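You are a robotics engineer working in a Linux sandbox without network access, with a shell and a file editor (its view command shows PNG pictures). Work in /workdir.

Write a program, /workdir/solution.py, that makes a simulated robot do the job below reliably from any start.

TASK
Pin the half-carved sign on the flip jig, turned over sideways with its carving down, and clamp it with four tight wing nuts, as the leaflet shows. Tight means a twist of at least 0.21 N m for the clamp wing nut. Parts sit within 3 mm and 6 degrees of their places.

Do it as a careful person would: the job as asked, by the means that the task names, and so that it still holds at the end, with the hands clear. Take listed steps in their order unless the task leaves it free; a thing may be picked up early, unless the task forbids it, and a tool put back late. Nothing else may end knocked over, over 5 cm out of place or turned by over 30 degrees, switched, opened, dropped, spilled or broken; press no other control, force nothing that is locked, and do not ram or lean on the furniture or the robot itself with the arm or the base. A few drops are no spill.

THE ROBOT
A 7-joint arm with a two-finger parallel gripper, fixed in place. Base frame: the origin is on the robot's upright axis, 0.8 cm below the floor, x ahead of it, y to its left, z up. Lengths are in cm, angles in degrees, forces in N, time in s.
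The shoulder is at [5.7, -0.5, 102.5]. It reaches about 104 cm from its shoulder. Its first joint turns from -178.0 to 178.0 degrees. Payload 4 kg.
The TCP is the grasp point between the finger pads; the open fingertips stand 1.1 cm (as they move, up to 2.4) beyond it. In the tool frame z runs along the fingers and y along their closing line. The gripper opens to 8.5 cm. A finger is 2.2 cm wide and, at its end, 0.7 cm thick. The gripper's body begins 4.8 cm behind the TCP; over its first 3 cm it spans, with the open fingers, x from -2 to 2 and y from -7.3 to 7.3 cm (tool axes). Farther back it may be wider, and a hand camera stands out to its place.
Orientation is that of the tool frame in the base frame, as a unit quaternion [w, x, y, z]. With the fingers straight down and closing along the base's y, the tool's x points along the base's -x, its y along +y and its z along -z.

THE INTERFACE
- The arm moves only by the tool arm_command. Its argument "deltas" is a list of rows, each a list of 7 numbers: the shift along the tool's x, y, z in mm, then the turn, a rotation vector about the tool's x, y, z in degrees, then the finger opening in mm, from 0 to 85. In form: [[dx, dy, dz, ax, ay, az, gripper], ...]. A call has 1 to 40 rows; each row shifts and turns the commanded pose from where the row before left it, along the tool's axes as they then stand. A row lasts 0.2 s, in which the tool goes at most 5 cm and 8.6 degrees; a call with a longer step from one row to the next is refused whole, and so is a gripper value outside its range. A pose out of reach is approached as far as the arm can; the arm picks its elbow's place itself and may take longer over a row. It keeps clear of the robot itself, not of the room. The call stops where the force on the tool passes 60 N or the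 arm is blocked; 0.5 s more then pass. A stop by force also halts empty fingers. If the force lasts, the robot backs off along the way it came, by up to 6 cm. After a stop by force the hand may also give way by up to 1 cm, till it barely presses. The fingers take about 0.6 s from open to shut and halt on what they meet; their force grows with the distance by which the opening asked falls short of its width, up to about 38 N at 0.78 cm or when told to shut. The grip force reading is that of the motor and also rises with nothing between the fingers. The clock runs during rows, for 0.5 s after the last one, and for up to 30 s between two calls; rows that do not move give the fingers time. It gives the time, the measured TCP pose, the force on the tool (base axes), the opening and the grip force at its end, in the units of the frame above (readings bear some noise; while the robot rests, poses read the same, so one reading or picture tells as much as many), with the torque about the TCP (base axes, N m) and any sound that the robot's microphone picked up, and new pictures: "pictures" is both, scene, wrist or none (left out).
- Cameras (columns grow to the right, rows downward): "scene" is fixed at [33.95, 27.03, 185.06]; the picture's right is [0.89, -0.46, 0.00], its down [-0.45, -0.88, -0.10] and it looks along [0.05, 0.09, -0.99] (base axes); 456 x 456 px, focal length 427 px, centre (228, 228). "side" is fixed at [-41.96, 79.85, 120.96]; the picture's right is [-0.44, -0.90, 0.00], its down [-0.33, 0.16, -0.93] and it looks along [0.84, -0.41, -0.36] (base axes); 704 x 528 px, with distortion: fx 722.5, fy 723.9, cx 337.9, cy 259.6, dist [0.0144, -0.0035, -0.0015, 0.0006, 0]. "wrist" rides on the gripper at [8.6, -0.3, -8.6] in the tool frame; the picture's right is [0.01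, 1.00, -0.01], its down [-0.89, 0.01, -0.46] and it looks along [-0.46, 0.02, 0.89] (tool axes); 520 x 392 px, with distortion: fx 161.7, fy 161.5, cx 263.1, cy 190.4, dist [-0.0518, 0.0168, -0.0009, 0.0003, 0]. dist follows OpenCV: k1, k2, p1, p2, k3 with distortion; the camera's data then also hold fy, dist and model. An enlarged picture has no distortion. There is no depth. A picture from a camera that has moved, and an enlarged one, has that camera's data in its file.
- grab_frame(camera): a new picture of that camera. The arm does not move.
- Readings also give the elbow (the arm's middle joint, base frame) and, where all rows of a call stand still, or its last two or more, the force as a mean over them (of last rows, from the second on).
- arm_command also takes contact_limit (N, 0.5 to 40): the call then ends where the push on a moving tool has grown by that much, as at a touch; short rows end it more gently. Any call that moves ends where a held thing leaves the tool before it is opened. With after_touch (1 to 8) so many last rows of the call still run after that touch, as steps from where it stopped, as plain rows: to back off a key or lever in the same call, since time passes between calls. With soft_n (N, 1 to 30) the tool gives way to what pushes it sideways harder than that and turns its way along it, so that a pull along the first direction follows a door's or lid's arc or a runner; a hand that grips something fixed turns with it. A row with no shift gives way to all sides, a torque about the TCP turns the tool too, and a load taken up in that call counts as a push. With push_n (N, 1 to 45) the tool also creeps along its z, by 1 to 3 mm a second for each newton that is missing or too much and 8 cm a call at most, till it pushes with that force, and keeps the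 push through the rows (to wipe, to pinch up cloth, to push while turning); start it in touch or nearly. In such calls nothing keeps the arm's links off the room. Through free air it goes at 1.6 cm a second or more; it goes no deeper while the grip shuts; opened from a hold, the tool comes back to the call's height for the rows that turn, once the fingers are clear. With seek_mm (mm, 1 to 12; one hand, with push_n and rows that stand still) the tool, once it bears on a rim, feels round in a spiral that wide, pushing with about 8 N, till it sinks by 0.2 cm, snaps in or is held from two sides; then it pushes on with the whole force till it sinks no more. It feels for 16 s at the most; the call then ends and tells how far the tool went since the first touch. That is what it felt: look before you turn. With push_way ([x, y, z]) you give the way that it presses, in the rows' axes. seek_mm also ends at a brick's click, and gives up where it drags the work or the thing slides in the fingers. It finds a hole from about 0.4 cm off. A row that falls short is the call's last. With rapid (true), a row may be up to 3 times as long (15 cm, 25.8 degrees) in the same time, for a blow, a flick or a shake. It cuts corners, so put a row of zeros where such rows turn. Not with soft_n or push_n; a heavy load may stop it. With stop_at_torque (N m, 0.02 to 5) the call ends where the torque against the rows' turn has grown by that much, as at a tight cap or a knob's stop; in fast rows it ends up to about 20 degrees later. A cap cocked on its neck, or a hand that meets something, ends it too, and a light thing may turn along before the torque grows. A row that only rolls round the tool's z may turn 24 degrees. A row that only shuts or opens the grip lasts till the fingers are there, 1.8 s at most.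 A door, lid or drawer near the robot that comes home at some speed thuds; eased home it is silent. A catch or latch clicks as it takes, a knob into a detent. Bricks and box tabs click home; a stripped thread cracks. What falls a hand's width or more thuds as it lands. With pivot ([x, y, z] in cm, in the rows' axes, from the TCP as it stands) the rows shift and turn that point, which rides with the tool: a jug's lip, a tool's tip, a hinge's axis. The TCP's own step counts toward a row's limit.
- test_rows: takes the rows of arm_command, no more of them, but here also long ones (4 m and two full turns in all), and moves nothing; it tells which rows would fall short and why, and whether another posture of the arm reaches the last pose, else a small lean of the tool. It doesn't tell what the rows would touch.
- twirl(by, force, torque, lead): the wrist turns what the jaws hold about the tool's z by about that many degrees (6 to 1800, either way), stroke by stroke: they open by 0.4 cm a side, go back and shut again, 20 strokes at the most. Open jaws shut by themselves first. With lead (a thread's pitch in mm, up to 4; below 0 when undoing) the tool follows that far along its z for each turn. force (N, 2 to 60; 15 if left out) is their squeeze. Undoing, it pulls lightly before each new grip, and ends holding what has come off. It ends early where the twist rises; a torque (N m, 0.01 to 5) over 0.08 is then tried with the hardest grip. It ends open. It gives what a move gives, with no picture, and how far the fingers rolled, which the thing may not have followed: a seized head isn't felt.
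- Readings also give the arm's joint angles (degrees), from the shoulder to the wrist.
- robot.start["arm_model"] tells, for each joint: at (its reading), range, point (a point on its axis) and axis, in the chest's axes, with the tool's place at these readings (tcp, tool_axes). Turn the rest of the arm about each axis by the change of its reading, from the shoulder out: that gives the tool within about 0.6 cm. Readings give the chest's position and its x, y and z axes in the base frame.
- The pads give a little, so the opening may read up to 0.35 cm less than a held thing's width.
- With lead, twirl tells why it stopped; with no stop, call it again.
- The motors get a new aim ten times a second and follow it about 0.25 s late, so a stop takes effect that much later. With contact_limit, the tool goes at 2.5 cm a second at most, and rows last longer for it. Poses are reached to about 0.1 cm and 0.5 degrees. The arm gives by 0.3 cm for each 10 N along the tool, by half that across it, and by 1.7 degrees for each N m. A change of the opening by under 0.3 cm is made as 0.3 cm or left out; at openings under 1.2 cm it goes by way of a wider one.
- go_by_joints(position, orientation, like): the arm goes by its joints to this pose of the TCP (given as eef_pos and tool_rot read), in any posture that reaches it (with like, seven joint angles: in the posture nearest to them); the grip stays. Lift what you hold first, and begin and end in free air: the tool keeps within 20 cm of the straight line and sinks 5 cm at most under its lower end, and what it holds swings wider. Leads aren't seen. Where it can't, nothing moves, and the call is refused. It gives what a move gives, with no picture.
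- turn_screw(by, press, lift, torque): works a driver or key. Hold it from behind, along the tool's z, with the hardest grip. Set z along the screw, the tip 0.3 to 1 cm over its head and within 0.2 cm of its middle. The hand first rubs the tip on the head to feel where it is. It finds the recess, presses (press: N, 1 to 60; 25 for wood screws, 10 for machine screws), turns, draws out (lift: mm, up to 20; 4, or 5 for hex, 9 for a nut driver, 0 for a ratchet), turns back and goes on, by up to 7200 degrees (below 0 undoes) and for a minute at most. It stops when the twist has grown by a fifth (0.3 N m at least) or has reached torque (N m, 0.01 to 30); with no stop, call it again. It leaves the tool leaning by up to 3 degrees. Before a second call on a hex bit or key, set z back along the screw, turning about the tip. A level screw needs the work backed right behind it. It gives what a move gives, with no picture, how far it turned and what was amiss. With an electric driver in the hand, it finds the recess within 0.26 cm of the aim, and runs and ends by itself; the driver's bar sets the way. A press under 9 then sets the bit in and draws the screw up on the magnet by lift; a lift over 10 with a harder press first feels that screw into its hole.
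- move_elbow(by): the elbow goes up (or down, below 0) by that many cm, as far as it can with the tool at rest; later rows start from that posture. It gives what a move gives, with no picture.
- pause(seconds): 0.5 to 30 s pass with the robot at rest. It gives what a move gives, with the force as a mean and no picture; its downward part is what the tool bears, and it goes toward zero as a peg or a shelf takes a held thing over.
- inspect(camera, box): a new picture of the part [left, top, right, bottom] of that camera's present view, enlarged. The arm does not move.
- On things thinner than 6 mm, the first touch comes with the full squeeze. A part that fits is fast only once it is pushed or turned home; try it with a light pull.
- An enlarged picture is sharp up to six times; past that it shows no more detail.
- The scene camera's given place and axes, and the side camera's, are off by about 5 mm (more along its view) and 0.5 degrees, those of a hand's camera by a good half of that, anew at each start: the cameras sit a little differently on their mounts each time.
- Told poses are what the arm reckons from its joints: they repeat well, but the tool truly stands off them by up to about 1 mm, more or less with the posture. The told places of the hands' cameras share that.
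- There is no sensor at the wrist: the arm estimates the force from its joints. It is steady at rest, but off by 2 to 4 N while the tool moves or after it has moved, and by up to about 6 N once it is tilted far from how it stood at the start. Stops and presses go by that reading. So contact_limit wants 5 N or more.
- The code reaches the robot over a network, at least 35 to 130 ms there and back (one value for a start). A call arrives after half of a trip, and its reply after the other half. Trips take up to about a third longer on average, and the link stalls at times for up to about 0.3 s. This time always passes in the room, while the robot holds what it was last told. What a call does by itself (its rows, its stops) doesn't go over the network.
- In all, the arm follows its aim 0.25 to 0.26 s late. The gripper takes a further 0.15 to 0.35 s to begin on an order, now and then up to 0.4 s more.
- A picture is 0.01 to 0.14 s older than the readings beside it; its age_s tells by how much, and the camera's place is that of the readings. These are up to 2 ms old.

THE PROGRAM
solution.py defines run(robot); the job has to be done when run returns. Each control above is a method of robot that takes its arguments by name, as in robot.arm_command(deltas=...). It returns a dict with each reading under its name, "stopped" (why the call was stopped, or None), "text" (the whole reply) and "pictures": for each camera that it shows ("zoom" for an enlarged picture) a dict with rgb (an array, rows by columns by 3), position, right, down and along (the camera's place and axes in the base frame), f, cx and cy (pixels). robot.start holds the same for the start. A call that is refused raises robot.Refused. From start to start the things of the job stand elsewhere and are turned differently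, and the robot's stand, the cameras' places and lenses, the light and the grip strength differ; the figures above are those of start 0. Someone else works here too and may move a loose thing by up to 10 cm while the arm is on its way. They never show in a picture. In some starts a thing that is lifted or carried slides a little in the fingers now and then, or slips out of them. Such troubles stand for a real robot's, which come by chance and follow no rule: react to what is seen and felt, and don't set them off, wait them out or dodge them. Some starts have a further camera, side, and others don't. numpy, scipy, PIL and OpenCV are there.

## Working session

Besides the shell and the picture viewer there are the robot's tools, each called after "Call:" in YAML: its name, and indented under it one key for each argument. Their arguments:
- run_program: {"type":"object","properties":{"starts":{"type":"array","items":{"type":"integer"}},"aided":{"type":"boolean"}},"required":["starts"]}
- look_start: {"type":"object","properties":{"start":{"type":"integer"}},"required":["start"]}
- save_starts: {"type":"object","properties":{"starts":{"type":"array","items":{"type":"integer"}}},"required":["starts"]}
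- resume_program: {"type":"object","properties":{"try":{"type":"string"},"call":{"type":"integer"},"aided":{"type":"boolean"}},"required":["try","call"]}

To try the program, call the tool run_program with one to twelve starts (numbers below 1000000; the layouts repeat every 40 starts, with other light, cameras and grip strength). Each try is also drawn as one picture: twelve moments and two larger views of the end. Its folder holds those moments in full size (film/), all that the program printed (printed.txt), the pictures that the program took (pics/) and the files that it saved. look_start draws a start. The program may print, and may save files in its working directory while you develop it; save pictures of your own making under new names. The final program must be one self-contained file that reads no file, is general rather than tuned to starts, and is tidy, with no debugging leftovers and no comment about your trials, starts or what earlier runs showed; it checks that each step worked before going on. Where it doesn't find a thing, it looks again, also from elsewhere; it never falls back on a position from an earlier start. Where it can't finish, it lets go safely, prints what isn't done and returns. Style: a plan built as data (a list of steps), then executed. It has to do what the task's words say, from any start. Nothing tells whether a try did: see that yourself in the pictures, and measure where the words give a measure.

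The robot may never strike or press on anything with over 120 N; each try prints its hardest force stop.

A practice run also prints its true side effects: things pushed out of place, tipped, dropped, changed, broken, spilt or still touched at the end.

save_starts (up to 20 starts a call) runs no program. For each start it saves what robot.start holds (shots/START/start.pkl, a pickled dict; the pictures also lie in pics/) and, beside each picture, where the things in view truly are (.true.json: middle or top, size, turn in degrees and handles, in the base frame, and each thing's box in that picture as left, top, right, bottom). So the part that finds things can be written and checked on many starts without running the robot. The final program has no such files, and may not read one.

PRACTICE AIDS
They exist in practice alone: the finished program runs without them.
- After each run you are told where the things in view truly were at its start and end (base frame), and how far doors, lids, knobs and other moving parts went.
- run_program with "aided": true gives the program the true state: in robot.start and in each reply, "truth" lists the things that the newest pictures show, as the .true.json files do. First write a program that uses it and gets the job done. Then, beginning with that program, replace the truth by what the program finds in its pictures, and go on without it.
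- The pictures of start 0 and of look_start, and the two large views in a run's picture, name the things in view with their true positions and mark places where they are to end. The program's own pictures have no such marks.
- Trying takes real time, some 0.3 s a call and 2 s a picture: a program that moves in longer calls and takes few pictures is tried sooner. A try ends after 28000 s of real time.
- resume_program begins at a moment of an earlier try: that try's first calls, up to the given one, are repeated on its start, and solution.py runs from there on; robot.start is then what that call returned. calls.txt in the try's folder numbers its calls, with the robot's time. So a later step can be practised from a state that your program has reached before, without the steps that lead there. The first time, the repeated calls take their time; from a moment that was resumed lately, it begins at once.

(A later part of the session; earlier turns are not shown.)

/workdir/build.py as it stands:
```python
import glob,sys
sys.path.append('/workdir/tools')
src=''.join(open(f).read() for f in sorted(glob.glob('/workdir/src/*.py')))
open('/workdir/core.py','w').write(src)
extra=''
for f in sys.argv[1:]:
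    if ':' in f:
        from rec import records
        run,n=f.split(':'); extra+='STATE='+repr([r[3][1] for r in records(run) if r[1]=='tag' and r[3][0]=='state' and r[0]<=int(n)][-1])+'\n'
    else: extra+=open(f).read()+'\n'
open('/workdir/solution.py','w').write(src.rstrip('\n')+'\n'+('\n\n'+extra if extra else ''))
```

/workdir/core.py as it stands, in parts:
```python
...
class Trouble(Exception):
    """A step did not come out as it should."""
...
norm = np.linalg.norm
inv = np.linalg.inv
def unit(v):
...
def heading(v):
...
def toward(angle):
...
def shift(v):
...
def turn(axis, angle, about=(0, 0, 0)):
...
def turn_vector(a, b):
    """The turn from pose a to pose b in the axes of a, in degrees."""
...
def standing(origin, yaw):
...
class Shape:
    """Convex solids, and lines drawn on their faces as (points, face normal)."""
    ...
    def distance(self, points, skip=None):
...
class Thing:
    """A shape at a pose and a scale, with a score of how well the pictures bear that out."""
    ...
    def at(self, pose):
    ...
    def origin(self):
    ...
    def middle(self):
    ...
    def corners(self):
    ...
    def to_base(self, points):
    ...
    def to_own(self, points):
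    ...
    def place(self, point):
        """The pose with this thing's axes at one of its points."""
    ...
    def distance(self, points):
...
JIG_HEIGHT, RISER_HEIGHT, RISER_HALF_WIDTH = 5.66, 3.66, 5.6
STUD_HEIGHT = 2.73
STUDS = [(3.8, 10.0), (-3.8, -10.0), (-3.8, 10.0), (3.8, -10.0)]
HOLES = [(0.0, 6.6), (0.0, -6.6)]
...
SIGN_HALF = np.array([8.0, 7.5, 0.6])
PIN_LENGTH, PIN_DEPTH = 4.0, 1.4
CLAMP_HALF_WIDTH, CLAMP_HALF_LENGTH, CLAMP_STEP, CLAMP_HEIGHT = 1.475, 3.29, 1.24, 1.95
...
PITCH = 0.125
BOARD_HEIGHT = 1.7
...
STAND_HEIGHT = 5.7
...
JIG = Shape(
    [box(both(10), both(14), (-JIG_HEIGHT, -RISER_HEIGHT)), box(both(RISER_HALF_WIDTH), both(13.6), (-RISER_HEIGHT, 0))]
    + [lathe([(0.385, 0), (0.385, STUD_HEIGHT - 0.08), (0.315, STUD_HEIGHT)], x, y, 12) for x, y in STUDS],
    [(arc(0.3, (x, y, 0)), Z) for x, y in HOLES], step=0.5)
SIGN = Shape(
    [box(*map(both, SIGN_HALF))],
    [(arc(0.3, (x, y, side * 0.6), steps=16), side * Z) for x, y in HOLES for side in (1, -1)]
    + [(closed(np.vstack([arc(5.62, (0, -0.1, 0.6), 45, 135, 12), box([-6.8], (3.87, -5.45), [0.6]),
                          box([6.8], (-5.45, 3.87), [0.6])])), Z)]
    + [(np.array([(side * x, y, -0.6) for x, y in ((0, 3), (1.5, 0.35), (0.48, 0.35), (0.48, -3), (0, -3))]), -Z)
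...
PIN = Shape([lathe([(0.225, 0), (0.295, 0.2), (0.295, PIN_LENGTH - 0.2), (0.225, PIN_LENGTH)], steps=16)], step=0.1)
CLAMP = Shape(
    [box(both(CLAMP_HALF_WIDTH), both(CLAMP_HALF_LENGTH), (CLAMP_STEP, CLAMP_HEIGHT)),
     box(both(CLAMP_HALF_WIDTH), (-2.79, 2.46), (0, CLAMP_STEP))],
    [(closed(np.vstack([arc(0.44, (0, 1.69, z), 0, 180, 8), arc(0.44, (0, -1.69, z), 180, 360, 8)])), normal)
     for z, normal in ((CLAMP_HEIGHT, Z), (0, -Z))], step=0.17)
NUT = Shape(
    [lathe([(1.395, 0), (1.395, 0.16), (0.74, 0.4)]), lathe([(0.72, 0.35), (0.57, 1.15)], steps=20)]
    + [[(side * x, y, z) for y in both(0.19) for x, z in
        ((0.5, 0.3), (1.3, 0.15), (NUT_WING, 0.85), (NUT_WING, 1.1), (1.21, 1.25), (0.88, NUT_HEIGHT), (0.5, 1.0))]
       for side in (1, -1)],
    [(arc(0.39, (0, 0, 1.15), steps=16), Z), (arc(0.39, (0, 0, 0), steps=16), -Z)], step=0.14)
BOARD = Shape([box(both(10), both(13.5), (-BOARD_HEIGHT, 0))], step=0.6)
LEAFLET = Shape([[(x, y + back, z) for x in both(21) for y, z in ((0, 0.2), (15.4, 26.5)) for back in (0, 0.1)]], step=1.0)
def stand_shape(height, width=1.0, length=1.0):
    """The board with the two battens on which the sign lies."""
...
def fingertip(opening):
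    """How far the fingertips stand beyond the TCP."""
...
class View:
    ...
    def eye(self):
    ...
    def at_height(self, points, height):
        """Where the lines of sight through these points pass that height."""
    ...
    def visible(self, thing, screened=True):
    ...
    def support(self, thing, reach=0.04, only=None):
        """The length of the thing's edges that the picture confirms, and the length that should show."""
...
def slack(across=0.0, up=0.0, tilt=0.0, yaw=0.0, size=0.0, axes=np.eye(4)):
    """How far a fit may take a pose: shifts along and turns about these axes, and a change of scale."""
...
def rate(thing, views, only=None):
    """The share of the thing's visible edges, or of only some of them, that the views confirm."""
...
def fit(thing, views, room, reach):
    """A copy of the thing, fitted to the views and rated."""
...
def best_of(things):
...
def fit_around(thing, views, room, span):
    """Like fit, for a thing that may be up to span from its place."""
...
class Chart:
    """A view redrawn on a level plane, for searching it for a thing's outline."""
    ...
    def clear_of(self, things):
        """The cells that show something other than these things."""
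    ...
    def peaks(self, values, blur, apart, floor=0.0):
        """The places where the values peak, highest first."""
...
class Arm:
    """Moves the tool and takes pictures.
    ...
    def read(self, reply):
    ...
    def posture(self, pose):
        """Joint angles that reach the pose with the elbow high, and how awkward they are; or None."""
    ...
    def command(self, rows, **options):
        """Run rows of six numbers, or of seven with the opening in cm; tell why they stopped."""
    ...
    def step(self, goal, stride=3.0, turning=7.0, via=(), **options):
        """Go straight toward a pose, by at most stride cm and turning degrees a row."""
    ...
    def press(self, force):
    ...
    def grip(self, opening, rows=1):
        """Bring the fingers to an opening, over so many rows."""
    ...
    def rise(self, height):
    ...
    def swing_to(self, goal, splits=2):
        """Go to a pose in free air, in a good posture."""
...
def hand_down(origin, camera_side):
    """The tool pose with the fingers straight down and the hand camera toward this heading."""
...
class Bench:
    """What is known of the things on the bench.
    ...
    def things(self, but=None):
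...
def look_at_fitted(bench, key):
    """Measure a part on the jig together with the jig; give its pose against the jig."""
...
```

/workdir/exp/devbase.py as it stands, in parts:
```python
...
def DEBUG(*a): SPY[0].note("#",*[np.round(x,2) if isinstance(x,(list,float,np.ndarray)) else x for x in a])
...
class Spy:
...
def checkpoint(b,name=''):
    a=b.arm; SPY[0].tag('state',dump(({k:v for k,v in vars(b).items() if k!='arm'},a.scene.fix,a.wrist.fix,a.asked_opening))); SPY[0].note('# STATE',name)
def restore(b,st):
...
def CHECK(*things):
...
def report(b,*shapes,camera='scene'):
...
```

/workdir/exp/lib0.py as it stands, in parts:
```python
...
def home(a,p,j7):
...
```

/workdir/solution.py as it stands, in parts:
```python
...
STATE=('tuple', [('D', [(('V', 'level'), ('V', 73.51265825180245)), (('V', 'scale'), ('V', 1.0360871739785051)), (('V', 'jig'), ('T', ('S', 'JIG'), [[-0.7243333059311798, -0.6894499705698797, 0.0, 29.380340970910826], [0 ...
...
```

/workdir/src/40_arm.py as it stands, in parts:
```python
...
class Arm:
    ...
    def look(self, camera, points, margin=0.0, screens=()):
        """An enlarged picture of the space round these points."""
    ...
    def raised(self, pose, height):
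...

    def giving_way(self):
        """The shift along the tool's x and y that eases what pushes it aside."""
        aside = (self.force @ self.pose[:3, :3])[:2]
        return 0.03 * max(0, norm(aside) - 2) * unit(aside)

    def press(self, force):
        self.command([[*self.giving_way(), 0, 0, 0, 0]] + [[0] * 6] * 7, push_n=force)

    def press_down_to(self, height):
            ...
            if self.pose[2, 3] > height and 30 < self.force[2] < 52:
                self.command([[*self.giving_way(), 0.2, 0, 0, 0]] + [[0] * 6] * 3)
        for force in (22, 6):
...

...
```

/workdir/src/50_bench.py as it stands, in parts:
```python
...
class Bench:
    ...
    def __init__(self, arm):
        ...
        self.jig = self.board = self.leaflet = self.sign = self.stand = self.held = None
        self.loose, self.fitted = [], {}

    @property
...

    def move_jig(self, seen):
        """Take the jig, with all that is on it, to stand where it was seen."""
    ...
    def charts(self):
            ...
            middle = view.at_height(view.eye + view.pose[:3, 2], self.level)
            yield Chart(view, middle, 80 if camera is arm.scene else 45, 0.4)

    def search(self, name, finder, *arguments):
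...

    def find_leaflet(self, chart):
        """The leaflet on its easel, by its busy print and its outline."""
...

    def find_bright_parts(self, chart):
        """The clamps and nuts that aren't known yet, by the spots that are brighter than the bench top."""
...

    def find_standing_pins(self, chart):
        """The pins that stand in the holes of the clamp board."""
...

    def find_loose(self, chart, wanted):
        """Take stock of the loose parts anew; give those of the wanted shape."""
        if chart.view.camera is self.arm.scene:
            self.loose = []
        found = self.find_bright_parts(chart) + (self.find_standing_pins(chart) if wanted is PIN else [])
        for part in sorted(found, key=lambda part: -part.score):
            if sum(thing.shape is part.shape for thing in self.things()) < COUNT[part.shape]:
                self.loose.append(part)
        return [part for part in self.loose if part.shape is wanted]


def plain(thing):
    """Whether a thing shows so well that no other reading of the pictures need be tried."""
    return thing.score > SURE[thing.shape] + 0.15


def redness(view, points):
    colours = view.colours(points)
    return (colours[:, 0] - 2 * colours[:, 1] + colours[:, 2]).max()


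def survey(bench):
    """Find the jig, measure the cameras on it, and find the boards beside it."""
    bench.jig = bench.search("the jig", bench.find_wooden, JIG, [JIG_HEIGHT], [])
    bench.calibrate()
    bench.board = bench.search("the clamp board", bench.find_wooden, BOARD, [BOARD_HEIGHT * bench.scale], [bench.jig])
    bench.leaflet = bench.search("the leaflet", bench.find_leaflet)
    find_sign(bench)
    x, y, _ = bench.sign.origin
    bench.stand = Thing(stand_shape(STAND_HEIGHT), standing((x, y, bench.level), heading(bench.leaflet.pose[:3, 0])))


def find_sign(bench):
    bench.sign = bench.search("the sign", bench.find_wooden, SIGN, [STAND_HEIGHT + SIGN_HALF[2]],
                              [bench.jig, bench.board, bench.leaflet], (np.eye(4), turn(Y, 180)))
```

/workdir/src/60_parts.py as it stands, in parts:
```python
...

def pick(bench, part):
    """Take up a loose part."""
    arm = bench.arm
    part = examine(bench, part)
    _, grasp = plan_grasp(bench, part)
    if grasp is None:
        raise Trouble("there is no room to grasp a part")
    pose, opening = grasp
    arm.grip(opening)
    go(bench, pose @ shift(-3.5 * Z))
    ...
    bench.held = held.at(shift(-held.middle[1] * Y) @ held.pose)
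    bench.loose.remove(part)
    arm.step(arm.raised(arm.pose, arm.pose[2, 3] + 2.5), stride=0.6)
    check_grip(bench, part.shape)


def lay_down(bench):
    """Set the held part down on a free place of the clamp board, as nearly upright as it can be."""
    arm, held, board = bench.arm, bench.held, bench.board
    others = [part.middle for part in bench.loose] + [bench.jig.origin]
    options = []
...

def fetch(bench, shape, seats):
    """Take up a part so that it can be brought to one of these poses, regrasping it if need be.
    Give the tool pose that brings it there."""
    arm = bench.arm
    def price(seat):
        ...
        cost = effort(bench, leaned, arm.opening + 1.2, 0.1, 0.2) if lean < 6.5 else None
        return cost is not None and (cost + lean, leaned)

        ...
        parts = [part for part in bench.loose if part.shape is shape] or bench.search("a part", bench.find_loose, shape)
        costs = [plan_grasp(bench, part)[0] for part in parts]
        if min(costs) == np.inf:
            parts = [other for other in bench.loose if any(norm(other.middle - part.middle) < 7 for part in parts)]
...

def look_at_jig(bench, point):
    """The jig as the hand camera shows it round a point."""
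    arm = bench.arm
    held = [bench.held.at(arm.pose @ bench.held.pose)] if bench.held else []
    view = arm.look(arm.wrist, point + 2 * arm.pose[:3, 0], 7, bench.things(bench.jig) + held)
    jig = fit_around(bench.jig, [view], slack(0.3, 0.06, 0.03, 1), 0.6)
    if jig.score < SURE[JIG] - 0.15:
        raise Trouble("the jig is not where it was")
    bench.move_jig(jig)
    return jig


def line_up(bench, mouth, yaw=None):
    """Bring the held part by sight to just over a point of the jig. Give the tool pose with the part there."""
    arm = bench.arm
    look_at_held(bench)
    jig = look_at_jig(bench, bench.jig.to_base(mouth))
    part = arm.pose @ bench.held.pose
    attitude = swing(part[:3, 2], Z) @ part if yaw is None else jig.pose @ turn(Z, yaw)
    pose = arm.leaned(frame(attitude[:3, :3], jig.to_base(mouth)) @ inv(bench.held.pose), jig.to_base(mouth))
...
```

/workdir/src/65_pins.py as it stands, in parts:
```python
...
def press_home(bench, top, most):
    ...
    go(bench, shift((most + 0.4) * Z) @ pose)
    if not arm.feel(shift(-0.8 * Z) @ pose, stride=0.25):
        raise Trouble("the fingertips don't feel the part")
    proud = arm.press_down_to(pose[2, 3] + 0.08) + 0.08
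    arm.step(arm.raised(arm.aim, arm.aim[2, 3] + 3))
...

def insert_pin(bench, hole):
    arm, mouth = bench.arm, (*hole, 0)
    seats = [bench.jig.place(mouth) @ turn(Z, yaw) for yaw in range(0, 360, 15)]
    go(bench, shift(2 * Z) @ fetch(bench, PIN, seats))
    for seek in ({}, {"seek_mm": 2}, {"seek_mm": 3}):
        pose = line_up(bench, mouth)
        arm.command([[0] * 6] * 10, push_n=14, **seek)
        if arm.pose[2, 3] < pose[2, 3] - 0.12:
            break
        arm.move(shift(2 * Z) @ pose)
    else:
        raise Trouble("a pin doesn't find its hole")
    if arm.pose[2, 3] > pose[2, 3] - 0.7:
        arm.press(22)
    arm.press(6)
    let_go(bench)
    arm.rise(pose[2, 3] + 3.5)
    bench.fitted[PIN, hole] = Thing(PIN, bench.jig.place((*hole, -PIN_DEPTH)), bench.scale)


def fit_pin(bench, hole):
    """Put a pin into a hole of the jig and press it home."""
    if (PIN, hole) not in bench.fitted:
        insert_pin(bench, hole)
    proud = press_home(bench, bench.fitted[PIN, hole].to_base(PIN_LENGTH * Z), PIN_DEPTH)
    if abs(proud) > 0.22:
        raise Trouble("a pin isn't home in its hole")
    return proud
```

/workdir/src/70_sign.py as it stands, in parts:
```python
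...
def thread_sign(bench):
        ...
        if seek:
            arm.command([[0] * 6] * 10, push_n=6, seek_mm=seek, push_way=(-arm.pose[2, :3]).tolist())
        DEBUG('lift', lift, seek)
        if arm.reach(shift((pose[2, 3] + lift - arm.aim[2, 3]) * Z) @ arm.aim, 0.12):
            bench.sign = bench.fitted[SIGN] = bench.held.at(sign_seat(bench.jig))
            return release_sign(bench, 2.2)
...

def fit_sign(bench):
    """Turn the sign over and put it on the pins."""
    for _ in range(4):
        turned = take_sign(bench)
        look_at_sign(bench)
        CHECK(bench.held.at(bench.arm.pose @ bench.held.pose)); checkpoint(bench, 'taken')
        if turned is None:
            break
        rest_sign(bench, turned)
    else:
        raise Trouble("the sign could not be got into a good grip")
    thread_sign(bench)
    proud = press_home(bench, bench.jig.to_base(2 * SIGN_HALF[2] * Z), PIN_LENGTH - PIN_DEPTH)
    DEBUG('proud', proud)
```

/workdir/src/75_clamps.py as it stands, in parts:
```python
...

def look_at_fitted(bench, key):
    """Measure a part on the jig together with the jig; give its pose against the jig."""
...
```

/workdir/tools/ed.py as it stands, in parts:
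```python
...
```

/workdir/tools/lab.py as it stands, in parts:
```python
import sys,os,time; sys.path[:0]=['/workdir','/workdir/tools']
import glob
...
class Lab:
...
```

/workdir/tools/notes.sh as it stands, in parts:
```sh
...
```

```bash
cd /workdir && python3 - <<'E'
exec(open('/workdir/tools/lab.py').read())
for run in sorted(glob.glob('runs/*/rec.pkl')):
    ks={}
    for n,name,kw,r in records(run):
        if isinstance(r,dict):
            for k in r:
                if 'sound' in k or 'heard' in k or 'mic' in k: ks[n]=(k,r[k])
    if ks: print(run,ks)
E
cat > src/80_nuts.py <<'E'
# ---------------------------------------------------------------- wing nuts

TIGHT = 0.55  # N m as read; this leaves room for the reading's error over the 0.21 N m that are asked


def roll(angle, rows, sink=0.0):
    """Rows that roll the tool clockwise, as seen from behind, while it sinks along its axis."""
    return [[0, 0, sink / rows, 0, 0, angle / rows]] * rows


def start_nut(bench, stud):
    """Set a nut on a stud and give it its first turn."""
    arm, mouth = bench.arm, (*stud, STUD_HEIGHT)
    seats = [bench.jig.place(mouth) @ turn(Z, yaw) for yaw in range(0, 360, 15)]
    go(bench, shift(2 * Z) @ fetch(bench, NUT, seats, wound=110))
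    for _ in range(3):
        pose = line_up(bench, mouth)
        arm.press(6)
        arm.command(roll(240, 24), push_n=5, pivot=bench.held.origin.tolist(), stop_at_torque=0.5)
        DEBUG('started', arm.pose[:3, 3] - pose[:3, 3])
        if arm.pose[2, 3] < pose[2, 3] - 0.03:
            break
        arm.step(shift(2 * Z) @ arm.aim, 0.3)
        go(bench, shift(2 * Z) @ pose)
    else:
        raise Trouble("a nut doesn't take its thread")
    check_grip(bench, NUT)
    nut = arm.pose @ bench.held.pose
    bench.fitted[NUT, stud] = bench.held.at(standing([*bench.jig.to_base(mouth)[:2], nut[2, 3]], heading(nut[:3, 0])))
    arm.grip(4.2)
    bench.held = None


def wind_nut(bench, stud):
    """Wind a nut down till it is tight, in half turns, with its wings loosely between the fingers."""
    arm, size, nut = bench.arm, bench.scale, bench.fitted[NUT, stud]
    gap, seat = 1.6 * size, bench.jig.origin[2] + CLAMP_HEIGHT * size

    def fork(side):
        tips = nut.to_base(0.65 * Z)
        return arm.leaned(hand_down(tips + fingertip(gap) * Z, side), tips + 0.3 * Z)

    def wound(side):
        found = arm.posture(fork(side))
        return found[0][6] if found else -180

    side = max((heading(nut.pose[:3, 0]) + half for half in (0, 180)), key=lambda side: -abs(wound(side) - 85))
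    arm.swing_to(fork(side))
    for stroke in range(16):
        arm.step(fork(side))
        start = arm.pose
        if arm.command([[0] * 6 + [gap]] + roll(180, 8, PITCH * size / 2), stop_at_torque=0.3):
            while (heading(start[:3, 0]) - heading(arm.pose[:3, 0]) + 20) % 360 < 195 or arm.torque[2] > 0.25:
                arm.command(roll(8, 2) + roll(0, 2), push_n=10)
                DEBUG('tq', stroke, arm.torque[2], arm.pose[2, 3] - fingertip(gap) - seat)
                if arm.torque[2] > TIGHT:
                    arm.command(roll(-12, 2, -0.3))
                    nut.pose = standing([*nut.origin[:2], seat], heading(arm.pose[:3, 0]) + 15)
                    return let_go(bench)
        arm.command([[0] * 6 + [4.2]] + roll(-180, 8))
        nut.pose = shift(-min(PITCH * size / 2, nut.origin[2] - seat) * Z) @ nut.pose
    raise Trouble("a nut doesn't get tight")


E
python3 - <<'E'
import sys; sys.path.append('/workdir/tools')
from ed import *
sub('src/60_parts.py','def fetch(bench, shape, seats):','def fetch(bench, shape, seats, wound=0):',
'''    Give the tool pose that brings it there."""''','''    Give the tool pose that brings it there, with the arm's last joint wound to about this angle."""''',
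'return cost is not None and (cost + lean, leaned)','return cost is not None and (cost + lean + abs(arm.posture(leaned)[0][6] - wound) / 30, leaned)')
E
cat > exp/t_nut.py <<'E'
def run(robot):
    r=Spy(robot); a=Arm(r); b=Bench(a); restore(b,STATE); s=b.scale
    old=a.leaned
    for stud,lean,ax in zip(STUDS,(0,5,5,9),(0,0,90,45)):
        top=b.jig.to_base((*stud,2.7))
        def leaned(pose,about,spare=0):
            if norm(about-top)>2.5: return old(pose,about,spare)
            return turn(toward(ax),lean,about)@pose
        a.leaned=leaned
        try:
            start_nut(b,stud); report(b,NUT,camera='wrist'); wind_nut(b,stud); a.leaned=old
        except Trouble as e: DEBUG(str(e)); break
        report(b,NUT,JIG,camera='wrist'); o=look_at_fitted(b,(NUT,stud)); DEBUG(b.fitted[NUT,stud].score,o[:3,3]/s); checkpoint(b,'nut')
    a.rise(100); report(b,NUT,CLAMP,JIG,camera='wrist')
E
python3 build.py exp/devbase.py 021_start19:124 exp/t_nut.py; grep "^\[12[2-5]\]" runs/021_start19/log.txt | grep -v "#" | cut -c1-60; sed -n 311,317p runs/021_start19/calls.txt
```

```text
[122]    . arm 1  t=464.6/134 [33.72, 56.06, 87.76] F [0.2, 
311 463.8 s arm_command
312 464.6 s arm_command
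313 464.6 s inspect
314 464.9 s inspect
315 465.1 s grab_frame
316 466.2 s arm_command
317 467.0 s arm_command
```

Call:
resume_program:
  try: "021_start19"
  call: 312
  aided: true

```text
start 19: the program ran to its end; ended at 630 s after 89 calls; force stops 0; side effects: flip nut1 is still touched; picture: runs/023_start19/film.png
truly, at the start (base frame, cm): flip jig middle [28.9, 46.0, 77.9], turned 137.0 degrees; half-carved sign middle [4.8, 55.2, 80.4], turned 71.0 degrees; dowel pin middle [40.2, 25.8, 76.2], turned 17.0 degrees; dowel pin middle [48.0, 20.7, 76.2], turned 85.0 degrees; toe clamp middle [52.4, 39.5, 76.4], turned -18.0 degrees; toe clamp middle [56.6, 17.2, 74.6], turned -42.0 degrees; toe clamp middle [54.8, 49.8, 74.6], turned -128.0 degrees; toe clamp middle [52.0, 27.9, 76.4], turned 92.0 degrees; clamp wing nut middle [39.9, 22.6, 76.0], turned 84.0 degrees; clamp wing nut middle [35.4, 25.3, 76.0], turned -151.0 degrees; clamp wing nut middle [63.1, 27.5, 74.3], turned -122.0 degrees; clamp wing nut middle [60.3, 33.5, 76.0], turned -127.0 degrees; clamp board middle [50.0, 32.3, 74.5], turned -33.0 degrees
truly, at the end (base frame, cm): flip jig middle [29.4, 45.9, 77.9], turned 136.0 degrees; half-carved sign middle [29.4, 45.9, 80.0], turned -44.0 degrees; dowel pin middle [34.1, 50.8, 80.0], turned 22.0 degrees; dowel pin middle [24.7, 40.9, 80.0], turned 123.0 degrees; toe clamp middle [39.4, 50.7, 80.4], turned -44.0 degrees; toe clamp middle [25.0, 35.6, 80.4], turned 136.0 degrees; toe clamp middle [33.7, 56.1, 80.4], turned -43.0 degrees; toe clamp middle [19.3, 41.1, 80.4], turned 137.0 degrees; clamp wing nut middle [19.4, 41.1, 82.1], turned -167.0 degrees; clamp wing nut middle [39.5, 50.6, 98.1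], turned -104.0 degrees; clamp wing nut middle [63.1, 27.5, 74.3], turned -122.0 degrees; clamp wing nut middle [60.3, 33.5, 76.0], turned -127.0 degrees; leaflet middle [46.4, 74.1, 86.9], turned -41.0 degrees; clamp board middle [50.0, 32.3, 74.5], turned -33.0 degrees; batten board middle [5.6, 56.5, 76.7], turned -45.0 degrees
```

```bash
cd /workdir && bash tools/notes.sh 023_start19; grep -i "sound\|crack\|stopped" runs/023_start19/log.txt | cut -c1-250 | head
```

```text
== 023_start19
[27] started [-0.05 -0. -0.18];[29] TRUE nut [3.81 10. 3.12] -105 0 ;[61] tq 9 0.36 0.3;[62] tq 9 0.78 0.3;[66] TRUE jig [-0.06 0.04 0.04] -1 0 ;[66] TRUE nut [3.81 10. 2.54] 56 0 ;[69] 0.52 [3.83 9.98 1.99];[69] STATE nut;[87] the jig is not where it was;[89] TRUE jig [-0.07 0.03 0.04] -1 0 ;[89] TRUE clamp [-3.81 -10. 0.9] 179 0 ;[89] TRUE clamp [-3.76 10.13 0.9] -1 0 ;[89] TRUE clamp [3.77 -10. 0.9] -180 0 ;[89] TRUE clamp [3.88 10.07 0.9] 0 0 ;[89] TRUE nut [3.81 10. 2.54] 56 0 ;[89] TRUE nut [-3.95 -10. 17.99] 119 6 ;
[60]    . arm 9 {'stop_at_torque': 0.3} t=595.4/129 [19.32, 41.06, 84.41] F [0.1, 0.7, -2.4] M [-0.1, -0.09, -0.09] w 1.67 q [43, 40, -45, 104, 35, 51, 69] stopped in row 4: the torque grew by the amount asked; the commanded p 
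[63]    . arm 2  t=600.4/138 [19.25, 41.1, 84.15] F [-0.3, 0.7, 1.5] M [-0.19, -0.15, 0.02] w 1.67 q [44, 40, -43, 104, 34, 50, 65] stopped in row 2: the held thing left the tool; the commanded pose is  
```

```bash
cd /workdir && cat > /tmp/t5.py <<'E'
exec(open('/workdir/tools/lab.py').read())
r=Run('023_start19'); b=r.b; ims=[]
ns=[x[0] for x in r.R if x[1]=='inspect']; print(ns)
for n in (87,22,69):
    n=min(ns,key=lambda k:abs(k-n)); v=r.view(n,b.things(b.jig)); j=fit_around(b.jig,[v],slack(.3,.06,.03,1),.6); print(n,v.support(j),j.shape.share[v.visible(j)].sum(),j.origin-b.jig.origin); ims.append(draw(v,[j],1))
v=r.view(68); ims.append(draw(v,[b.fitted[NUT,STUDS[0]]],1))
mont(ims,'view/m.png',4,290)
E
python3 /tmp/t5.py
```

```text
[7, 9, 12, 21, 22, 68, 69, 73, 75, 78, 86, 87]
87 (np.float64(25.986827771728496), np.float64(73.34982143811173)) 48.4902393491236 [-0.032 -0.045 -0.002]
22 (np.float64(114.14875792062226), np.float64(176.56358252898127)) 176.56358252898127 [-0.016 -0.008 -0.02 ]
69 (np.float64(119.78837686111841), np.float64(154.56358252898127)) 154.56358252898127 [ 0.001 -0.001 -0.03 ]
```

View /workdir/view/m.png

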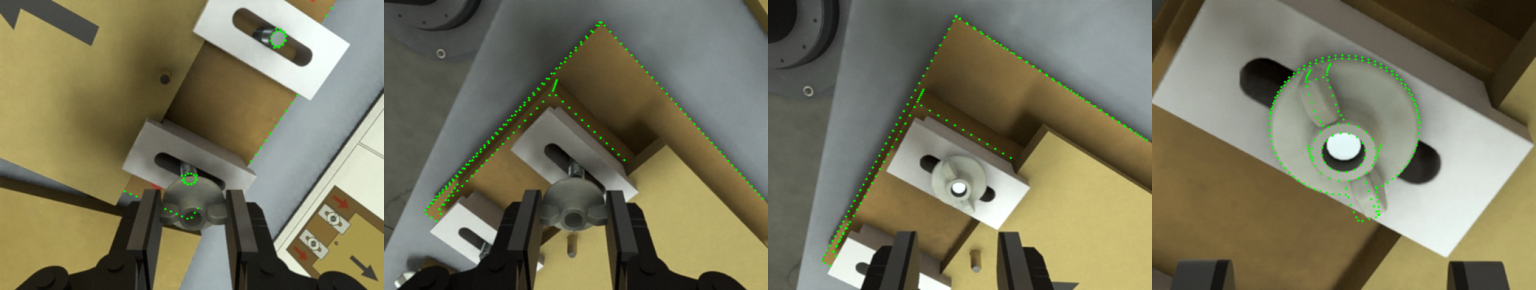

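```bash
cd /workdir && cat > /tmp/e.py <<'E'
import sys; sys.path.append('/workdir/tools')
from ed import *
sub('src/50_bench.py','''        self.loose, self.fitted = [], {}
''','''        self.loose, self.fitted, self.first_chart = [], {}, None
''','''    def move_jig(self''','''    def assembly(self):
        """The jig with the sign and the clamps that are on it, as one thing."""
        things = [thing for thing in (self.jig, *self.fitted.values()) if thing.shape in (JIG, SIGN, CLAMP)]
        solids = [self.jig.to_own(thing.to_base(solid)) for thing in things for solid in thing.shape.solids]
        return Thing(Shape(solids, step=0.5) if len(things) > 1 else JIG, self.jig.pose, self.scale)

    def move_jig(self''','''            yield Chart(view, middle, 80 if camera is arm.scene else 45, 0.4)
''','''            chart = Chart(view, middle, 80 if camera is arm.scene else 45, 0.4)
            self.first_chart = self.first_chart or chart
            yield chart
''','''    def find_leaflet(self''','''    def find_again(self, chart, thing):
        """A large thing that may have been shifted since it was last seen."""
        room = slack(1, 0, 0, 3)
        guesses = [thing.at(thing.pose @ turn(Z, yaw)) for yaw in range(-60, 61, 4)]
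        rough = best_of(fit(guess, [chart.view], room, 0.6) for guess in [thing, *chart.search(guesses, 13, 6)])
        found = fit_around(rough, [self.arm.look(chart.view.camera, rough.corners, 2)], room, 1)
        return found if found.score > SURE[BOARD] else None

    def find_leaflet(self''')
between('src/50_bench.py','    def find_bright_parts','    def find_standing_pins','''    def in_reach(self, chart):
        """The cells of a chart in which loose parts are looked for."""
        way = chart.points - self.arm.shoulder
        known = [thing for thing in self.things() if thing.shape in (LEAFLET, *COUNT)]
        return (np.abs(norm(way[..., :2], axis=2) - 64) < 34) & (way[..., 1] > -0.45 * way[..., 0]) & chart.clear_of(known)

    def bright_spots(self, chart):
        """The spots that are brighter than the bench top round them."""
        bright, within = chart.tone.min(axis=2), self.in_reach(chart)
        bare = within & chart.clear_of(self.things())
        bare &= np.abs(bright - np.median(bright[bare & (norm(chart.points - self.board.origin, axis=2) < 25)])) < 0.3
        total, weight = (cv2.GaussianBlur(layer.astype(np.float32), (0, 0), 15) for layer in (bright * bare, bare))
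        excess = np.clip(bright - (total + 1e-4) / (weight + 1e-5), 0, 0.5)
        return islice(chart.peaks(excess * within, 0.8, 2, 0.03), 40)

    def changed_spots(self, chart):
        """The small spots that don't look as they did at first."""
        change = norm(chart.tone - Chart(self.first_chart.view, chart.middle, chart.count * chart.cell + 0.01, chart.cell).tone,
                      axis=2)
        change = cv2.morphologyEx(change, cv2.MORPH_TOPHAT, np.ones((11, 11)))
        return islice(chart.peaks(change * self.in_reach(chart), 0.6, 2.5, 0.03), 20)

    def find_parts(self, chart, spots, shapes):
        """The parts of these shapes, not known yet, that lie at these spots."""
        known, parts = [thing for thing in self.things() if thing.shape in COUNT], []
        for spot in spots:
            spot = chart.view.at_height(spot, self.ground(spot) + 1)
            certain = [part.shape for part in known] + [part.shape for part in parts if plain(part)]
            missing = [shape for shape in shapes if certain.count(shape) < COUNT[shape]]
            if missing and all(part.distance(spot[None])[0] > 0.7 for part in parts):
                part = self.recognise([self.arm.look(chart.view.camera, spot, 6.5, self.things())], spot, missing, 3)
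                if part and all(norm((part.middle - other.middle)[:2]) > 1.5 for other in known + parts):
                    parts.append(part)
        return parts

''')
between('src/50_bench.py','    def find_loose','def plain','''    def find_loose(self, chart, wanted):
        """Take stock of the loose parts anew; give those of the wanted shape."""
        def lacks(shape):
            return sum(thing.shape is shape for thing in self.things()) < COUNT[shape]

        def add(parts):
            for part in sorted(parts, key=lambda part: -part.score):
                if lacks(part.shape):
                    self.loose.append(part)

        if chart.view.camera is self.arm.scene:
            self.loose = []
        add(self.find_parts(chart, self.bright_spots(chart), (CLAMP, NUT)))
        if lacks(PIN):
            add(self.find_standing_pins(chart))
        if lacks(wanted) and chart.view.camera is self.arm.scene:
            add(self.find_parts(chart, self.changed_spots(chart), [wanted]))
        return [part for part in self.loose if part.shape is wanted]


''')
between('src/50_bench.py','def survey',None,'''def survey(bench):
    """Find the jig, measure the cameras on it, and find the boards beside it."""
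    bench.jig = bench.search("the jig", bench.find_wooden, JIG, [JIG_HEIGHT], [])
    bench.calibrate()
    bench.board = bench.search("the clamp board", bench.find_wooden, BOARD, [BOARD_HEIGHT * bench.scale], [bench.jig])
    bench.leaflet = bench.search("the leaflet", bench.find_leaflet)
    find_sign(bench)


def find_sign(bench):
    bench.sign = bench.search("the sign", bench.find_wooden, SIGN, [STAND_HEIGHT + SIGN_HALF[2]],
                              [bench.jig, bench.board, bench.leaflet], (np.eye(4), turn(Y, 180)))
    x, y, _ = bench.sign.origin
    bench.stand = Thing(stand_shape(STAND_HEIGHT), standing((x, y, bench.level), heading(bench.leaflet.pose[:3, 0])))


def survey_again(bench):
    """Find the large things anew, and forget where the loose parts were."""
    bench.loose = []
    bench.move_jig(bench.search("the jig", bench.find_again, bench.assembly()))
    bench.board = bench.search("the clamp board", bench.find_again, bench.board)
    if SIGN not in bench.fitted:
        find_sign(bench)


''')
between('src/60_parts.py','def look_at_jig','def line_up','''def look_at_jig(bench, point):
    """The jig as the hand camera shows it round a point."""
    arm, room = bench.arm, slack(0.3, 0.06, 0.03, 1)
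    held = [bench.held.at(arm.pose @ bench.held.pose)] if bench.held else []
    view = arm.look(arm.wrist, point + 2 * arm.pose[:3, 0], 7, bench.loose + held)
    whole = fit_around(bench.assembly(), [view], room, 0.6)
    if whole.score < SURE[JIG]:
        whole = best_of([whole, fit_around(whole, [view], slack(1, 0.06, 0.03, 5), 2.4)])
    if whole.score < SURE[JIG] - 0.15:
        raise Trouble("the jig is not where it was")
    bench.move_jig(whole)
    view.screens += bench.fitted.values()
    jig = fit(bench.jig.at(whole.pose), [view], room / 3, 0.12)
    DEBUG('whole', whole.score, jig.score, jig.to_base(bench.jig.to_own(point)) - point)
    bench.move_jig(jig)
    return jig


''')
sub('src/60_parts.py','''        costs = [plan_grasp(bench, part)[0] for part in parts]
        if min(costs)''','''        costs = [plan_grasp(bench, part)[0] - 20 * (bench.jig.distance(part.middle[None])[0] < 3) for part in parts]
        if min(costs)''')
sub('src/40_arm.py','''        """The shift along the tool's x and y that eases what pushes it aside."""
        aside = (self.force @ self.pose[:3, :3])[:2]
        return 0.03 * max(0, norm(aside) - 2) * unit(aside)

    def press(self, force):
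        self.command([[*self.giving_way(), 0, 0, 0, 0]] + [[0] * 6] * 7, push_n=force)
''','''        """A row that goes down by some cm and eases what pushes the tool aside."""
        aside = self.force * (1, 1, 0)
        return [*(0.03 * max(0, norm(aside) - 3) * unit(aside) - down * Z) @ self.pose[:3, :3], 0, 0, 0]

    def press(self, force, seek=0):
        """Push straight down; on a rim, feel round for the hole within seek mm."""
        rows = [self.giving_way()] * int(self.force[2] > 8 and not seek) + [[0] * 6] * 8
        self.command(rows, push_n=force, push_way=(-self.pose[2, :3]).tolist(), **({"seek_mm": seek} if seek else {}))
''','def giving_way(self):','def giving_way(self, down=0.0):','[[*self.giving_way(), 0.2, 0, 0, 0]] + [[0] * 6] * 3','[self.giving_way(0.2)] + [[0] * 6] * 3')
between('src/65_pins.py','def insert_pin',None,'''def insert_pin(bench, hole):
    arm, mouth = bench.arm, (*hole, 0)
    seats = [bench.jig.place(mouth) @ turn(Z, yaw) for yaw in range(0, 360, 15)]
    go(bench, shift(2 * Z) @ fetch(bench, PIN, seats))
    for seek in (0, 2, 3):
        pose = line_up(bench, mouth)
        arm.press(14, seek)
        if arm.pose[2, 3] < pose[2, 3] - 0.12:
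            break
        arm.move(shift(2 * Z) @ pose)
    else:
        raise Trouble("a pin doesn't find its hole")
    if arm.pose[2, 3] > pose[2, 3] - 0.7:
        arm.press(22)
    arm.press(6)
    let_go(bench)
    arm.rise(pose[2, 3] + 3.5)
    bench.fitted[PIN, hole] = Thing(PIN, bench.jig.place((*hole, -PIN_DEPTH)), bench.scale)


def fit_pin(bench, hole):
    """Put a pin into a hole of the jig and press it home."""
    if (PIN, hole) not in bench.fitted:
        insert_pin(bench, hole)
    proud = press_home(bench, bench.fitted[PIN, hole].to_base(PIN_LENGTH * Z), PIN_DEPTH)
    DEBUG('proud', proud)
    if proud < -0.4:
        del bench.fitted[PIN, hole]
        raise Trouble("there is no pin in the hole")
    if proud > 0.2:
        raise Trouble("a pin isn't home in its hole")


''')
sub('src/65_pins.py','''    if not arm.feel(shift(-0.8 * Z) @ pose, stride=0.25):
        raise Trouble("the fingertips don't feel the part")
    proud''','''    arm.feel(shift(-0.8 * Z) @ pose, stride=0.25)
    proud''')
sub('src/70_sign.py','bench.sign = bench.fitted[SIGN] =','bench.fitted[SIGN] =',
'arm.command([[0] * 6] * 10, push_n=6, seek_mm=seek, push_way=(-arm.pose[2, :3]).tolist())','arm.press(6, seek)')
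between('src/70_sign.py','def fit_sign',None,'''def fit_sign(bench):
    """Turn the sign over, put it on the pins and press it down."""
    for _ in range(4):
        if SIGN in bench.fitted:
            return check_sign(bench)
        turned = take_sign(bench)
        look_at_sign(bench)
        CHECK(bench.held.at(bench.arm.pose @ bench.held.pose))
        if turned is None:
            thread_sign(bench)
        else:
            rest_sign(bench, turned)
    raise Trouble("the sign could not be got into a good grip")


def check_sign(bench):
    """See that the sign is on the pins with its arrow the right way, and feel that it lies on the jig."""
    sign = bench.fitted[SIGN]
    view = view_from(bench, sign.origin + 8 * Z, [heading(bench.arm.pose[:3, 0])], 9, but=sign)
    seen = fit_around(sign, [view], slack(0.5, 1, 1, 2), 1.5)
    DEBUG('on jig', seen.score, rate(seen, [view], SIGN.drawn), seen.origin - sign.origin)
    if rate(seen, [view], SIGN.drawn) < 0.5 or norm((seen.origin - sign.origin)[:2]) > 1.2:
        raise Trouble("the sign doesn't lie on the pins as it should")
    proud = press_home(bench, bench.jig.to_base(2 * SIGN_HALF[2] * Z), PIN_LENGTH - PIN_DEPTH)
    DEBUG('proud', proud)
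    if abs(proud) > 0.3:
        raise Trouble("the sign doesn't lie flat on the jig")


''')
between('src/75_clamps.py','def look_at_fitted',None,'''def clamp_seat(jig, stud):
    """Where a clamp belongs, with a hair of play to the sign."""
    return jig.place((*stud, 0)) @ turn(Z, clamp_yaw(stud)) @ shift(-0.06 * Y)


def clamp_is_true(bench, stud, across, angle):
    """Measure a clamp against the jig; tell whether it is within so many cm and degrees of its seat."""
    clamp = bench.fitted[CLAMP, stud]
    view = view_from(bench, clamp.middle, [heading(bench.arm.pose[:3, 0])], clamp.radius + 1, but=clamp)
    seen = fit_around(clamp, [view], slack(0.4, 0.02, 0.5, 5), 1.2)
    del bench.fitted[CLAMP, stud]
    if seen.score < SURE[CLAMP]:
        raise Trouble("a clamp doesn't lie flat over its stud")
    view.screens = []
    bench.loose.append(seen)
    try:
        off = inv(clamp_seat(look_at_jig(bench, seen.origin), stud)) @ seen.pose
    finally:
        bench.fitted[CLAMP, stud] = bench.loose.pop()
    DEBUG('clamp', seen.score, off[:3, 3], turn_vector(np.eye(4), off))
    return norm(off[:2, 3]) < across and abs(heading(off[:3, 0])) < angle


def set_clamp(bench, stud):
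    """Bring the held clamp, which is over its stud, to its seat and let go of it."""
    seat = clamp_seat(bench.jig, stud)
    pose = bench.arm.leaned(seat @ inv(bench.held.pose), seat[:3, 3])
    lift = 0.1 + seat[2, 3] - bench.held.at(pose @ bench.held.pose).corners[:, 2].min()
    bench.arm.settle(shift(lift * Z) @ pose, [bench.held.origin])
    bench.fitted[CLAMP, stud] = bench.held.at(seat)
    let_go(bench)


def thread_clamp(bench, stud):
    """Fetch a clamp and lower it over a stud, a little back from the sign."""
    arm, mouth = bench.arm, np.array([*stud, STUD_HEIGHT]) + 0.45 * np.sign(stud[1]) * Y
    go(bench, shift(2 * Z) @ fetch(bench, CLAMP, [bench.jig.place(mouth) @ turn(Z, clamp_yaw(stud))]))
    for seek in (0, 2, 3):
        pose = line_up(bench, mouth, clamp_yaw(stud))
        if seek:
            arm.press(8, seek)
        floor = pose[2, 3] - STUD_HEIGHT * bench.scale
        arm.reach(shift((floor + 0.3 - arm.aim[2, 3]) * Z) @ arm.aim, 0.2)
        if arm.pose[2, 3] < floor + 0.7:
            return
        DEBUG('clamp stuck', seek, arm.pose[2, 3] - floor)
        arm.move(shift(2 * Z) @ pose, 0.6)
    raise Trouble("a clamp doesn't go over its stud")


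def fit_clamp(bench, stud):
    """Put a clamp over a stud, with its long toe on the sign."""
    if (CLAMP, stud) not in bench.fitted:
        thread_clamp(bench, stud)
        set_clamp(bench, stud)
    for _ in range(3):
        if clamp_is_true(bench, stud, 0.16, 3):
            return
        clamp = bench.fitted.pop((CLAMP, stud))
        bench.loose.append(clamp)
        grasp(bench, clamp)
        set_clamp(bench, stud)
    raise Trouble("a clamp doesn't stay in its place")


''')
sub('src/60_parts.py','''def pick(bench, part):
    """Take up a loose part."""
    arm = bench.arm
    part = examine(bench, part)
    _, grasp = plan_grasp(bench, part)
    if grasp is None:
        raise Trouble("there is no room to grasp a part")
    pose, opening = grasp
''','''def grasp(bench, part):
    """Close the fingers on a loose part."""
    arm = bench.arm
    _, plan = plan_grasp(bench, part)
    if plan is None:
        raise Trouble("there is no room to grasp a part")
    pose, opening = plan
''','''    bench.loose.remove(part)
    arm.step(''','''    bench.loose.remove(part)


def pick(bench, part):
    arm = bench.arm
    part = examine(bench, part)
    CHECK(part)
    grasp(bench, part)
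    arm.step(''')
between('src/80_nuts.py','def wind_nut',None,'''def tighten(arm, start):
    """Turn the nut on in small steps, bearing on it so that the jig stays put, to the end of the half turn
    that began at the start pose. Tell whether it got tight."""
    for _ in range(30):
        arm.command(roll(7, 2) + roll(0, 2), push_n=10)
        DEBUG('tq', arm.torque[2])
        if arm.torque[2] > TIGHT:
            return True
        if (heading(start[:3, 0]) - heading(arm.pose[:3, 0])) % 360 > (175 if arm.torque[2] < 0.25 else 205):
            break
    return False


def wind_nut(bench, stud):
    """Wind a nut down till it is tight, in half turns, with its wings loosely between the fingers."""
    arm, size, nut = bench.arm, bench.scale, bench.fitted[NUT, stud]
    gap, seat = 1.6 * size, bench.jig.origin[2] + CLAMP_HEIGHT * size

    def fork(side):
        tips = nut.to_base(0.65 * Z)
        return arm.leaned(hand_down(tips + fingertip(gap) * Z, side), tips + 0.3 * Z)

    def unwound(side):
        posture = arm.posture(fork(side))
        return abs(posture[0][6] - 75) if posture else np.inf

    side = min((heading(nut.pose[:3, 0]) + half for half in (0, 180)), key=unwound)
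    if arm.miss(fork(side)) < 2:
        arm.swing_to(fork(side))
    else:
        go(bench, fork(side))
    for stroke in range(16):
        arm.step(fork(side))
        start = arm.pose
        if arm.command([[0] * 6 + [gap]] + roll(180, 8, PITCH * size / 2), stop_at_torque=0.3) and tighten(arm, start):
            proud = arm.pose[2, 3] - fingertip(gap) - 0.3 * size - seat
            DEBUG('tight', stroke, proud)
            arm.command(roll(-12, 2, -0.3))
            nut.pose = standing([*nut.origin[:2], seat], heading(arm.pose[:3, 0]) + 20)
            let_go(bench)
            return proud
        arm.command([[0] * 6 + [4.2]] + roll(-180, 8))
        nut.pose = shift(-min(PITCH * size / 2, nut.origin[2] - seat) * Z) @ nut.pose
    del bench.fitted[NUT, stud]
    raise Trouble("a nut doesn't get tight")


def fit_nut(bench, stud):
    """Screw a wing nut down tight on a clamp."""
    if (NUT, stud) not in bench.fitted:
        start_nut(bench, stud)
    if wind_nut(bench, stud) > 0.35:
        raise Trouble("a nut has jammed short of its clamp")
    if not clamp_is_true(bench, stud, 0.3, 6):
        raise Trouble("a clamp has shifted under its nut")


''')
E
python3 /tmp/e.py; cat > src/90_plan.py <<'E'
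# ---------------------------------------------------------------- the plan

Step = namedtuple("Step", "name action arguments")

PLAN = ([Step("find the things", survey, ())]
        + [Step(f"put in pin {k}", fit_pin, (hole,)) for k, hole in enumerate(HOLES, 1)]
        + [Step("turn the sign over onto the pins", fit_sign, ())]
        + [Step(f"put on clamp {k}", fit_clamp, (stud,)) for k, stud in enumerate(STUDS, 1)]
        + [Step(f"screw down nut {k}", fit_nut, (stud,)) for k, stud in enumerate(STUDS, 1)])

ATTEMPTS = 5


def free_hand(bench):
    """Lift the hand clear of the work and put down what it holds."""
    arm = bench.arm
    if bench.held and arm.opening < 0.25:
        bench.held = None
    if not bench.held:
        arm.grip(min(arm.opening + 1, 8.5))
    arm.step(arm.raised(arm.pose, arm.pose[2, 3] + 3), 0.5)
    if bench.held and bench.held.shape is SIGN:
        rest_sign(bench, shift((bench.stand.corners[:, 2].max() - bench.level + SIGN_HALF[2] * bench.scale) * Z)
                  @ bench.stand.pose)
    elif bench.held:
        lay_down(bench)
    straighten_up(bench)
    arm.rise(bench.safe_height + 4)


def carry_out(bench, step):
    """Try a step; after trouble, free the hand, look over the bench and try again. Tell whether it was done."""
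    for attempt in range(ATTEMPTS):
        try:
            if attempt:
                free_hand(bench)
            if attempt and step.action is not survey:
                survey_again(bench)
            step.action(bench, *step.arguments)
            checkpoint(bench, step.name)
            return True
        except (Trouble, bench.arm.robot.Refused) as trouble:
            print(f"{step.name}: {trouble}")
            DEBUG('TROUBLE', str(trouble)); checkpoint(bench, 'trouble')
    return False


def run(robot):
    robot = Spy(robot)
    bench = Bench(Arm(robot))
    left = list(PLAN)
    RESUME(bench, left)
    while left and carry_out(bench, left[0]):
        del left[0]
    try:
        free_hand(bench)
    except (Trouble, robot.Refused) as trouble:
        print(f"clearing the hand: {trouble}")
    report(bench, PIN, SIGN, CLAMP, NUT, camera='wrist')
    print("Not done: " + ", ".join(step.name for step in left) if left else "The sign is pinned and clamped.")
E
cat >> exp/devbase.py <<'E'
def RESUME(b,left):
    if 'STATE' in globals():
        restore(b,STATE); n=globals().get('SKIP') or 1+len(b.fitted); del left[:n]
    if 'HOOK' in globals(): HOOK(b,left)
E
sed -i "s/if k!='arm'}/if k not in('arm','first_chart')}/" exp/devbase.py
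cat > exp/t_nut.py <<'E'
def HOOK(b,left):
    a=b.arm; old=a.leaned
    def leaned(pose,about,spare=0):
        for stud,lean,ax in zip(STUDS,(0,5,5,9),(0,0,90,45)):
            if norm(about-b.jig.to_base((*stud,2.7)))<1.2: return turn(toward(ax),lean,about)@pose if lean<6 or norm(a.pose[:3,3]-about)<8 else pose
        return old(pose,about,spare)
    a.leaned=leaned
E
python3 build.py exp/devbase.py 023_start19:69 exp/t_nut.py; grep "^\[6[5-9]\]" runs/023_start19/log.txt | grep -v "#" | cut -c1-60; sed -n 377,383p runs/023_start19/calls.txt
```

```text
[65]    . arm 4  t=603.1/140 [19.25, 41.1, 87.54] F [0.4, 0.
[67]    . arm 1  t=604.0/141 [19.47, 41.07, 89.53] F [0.1, -
377 603.1 s arm_command
378 603.2 s grab_frame
379 604.0 s arm_command
380 604.0 s inspect
381 604.2 s inspect
382 605.8 s arm_command
383 610.4 s arm_command
```

Call:
resume_program:
  try: "023_start19"
  call: 379
  aided: true

```text
start 19: the program ran to its end; ended at 1631 s after 603 calls; force stops 0; side effects: none; picture: runs/024_start19/film.png
truly, at the start (base frame, cm): flip jig middle [28.9, 46.0, 77.9], turned 137.0 degrees; half-carved sign middle [4.8, 55.2, 80.4], turned 71.0 degrees; dowel pin middle [40.2, 25.8, 76.2], turned 17.0 degrees; dowel pin middle [48.0, 20.7, 76.2], turned 85.0 degrees; toe clamp middle [52.4, 39.5, 76.4], turned -18.0 degrees; toe clamp middle [56.6, 17.2, 74.6], turned -42.0 degrees; toe clamp middle [54.8, 49.8, 74.6], turned -128.0 degrees; toe clamp middle [52.0, 27.9, 76.4], turned 92.0 degrees; clamp wing nut middle [39.9, 22.6, 76.0], turned 84.0 degrees; clamp wing nut middle [35.4, 25.3, 76.0], turned -151.0 degrees; clamp wing nut middle [63.1, 27.5, 74.3], turned -122.0 degrees; clamp wing nut middle [60.3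, 33.5, 76.0], turned -127.0 degrees; clamp board middle [50.0, 32.3, 74.5], turned -33.0 degrees
truly, at the end (base frame, cm): flip jig middle [29.6, 46.0, 77.9], turned 137.0 degrees; half-carved sign middle [29.6, 46.0, 80.0], turned -43.0 degrees; dowel pin middle [34.3, 51.0, 80.0], turned 22.0 degrees; dowel pin middle [24.9, 41.0, 80.0], turned 123.0 degrees; toe clamp middle [39.6, 51.0, 80.4], turned -43.0 degrees; toe clamp middle [25.3, 35.7, 80.4], turned 136.0 degrees; toe clamp middle [33.7, 56.2, 80.4], turned -43.0 degrees; toe clamp middle [19.6, 41.1, 80.4], turned 137.0 degrees; clamp wing nut middle [19.6, 41.1, 82.1], turned -166.0 degrees; clamp wing nut middle [39.5, 50.9, 82.1], turned 93.0 degrees; clamp wing nut middle [25.4, 35.8, 82.1], turned 113.0 degrees; clamp wing nut middle [35.7, 53.8, 80.1], turned 102.0 degrees; leaflet middle [46.4, 74.1, 86.9], turned -41.0 degrees; clamp board middle [50.0, 32.3, 74.5], turned -33.0 degrees; batten board middle [5.6, 56.5, 76.7], turned -45.0 degrees
screw down nut 3: a nut doesn't take its thread
screw down nut 4: a nut doesn't take its thread
screw down nut 4: a nut doesn't get tight
screw down nut 4: a part is not where it was seen
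screw down nut 4: there is no room to grasp a part
screw down nut 4: there is no room to grasp a part
Not done: screw down nut 4
```

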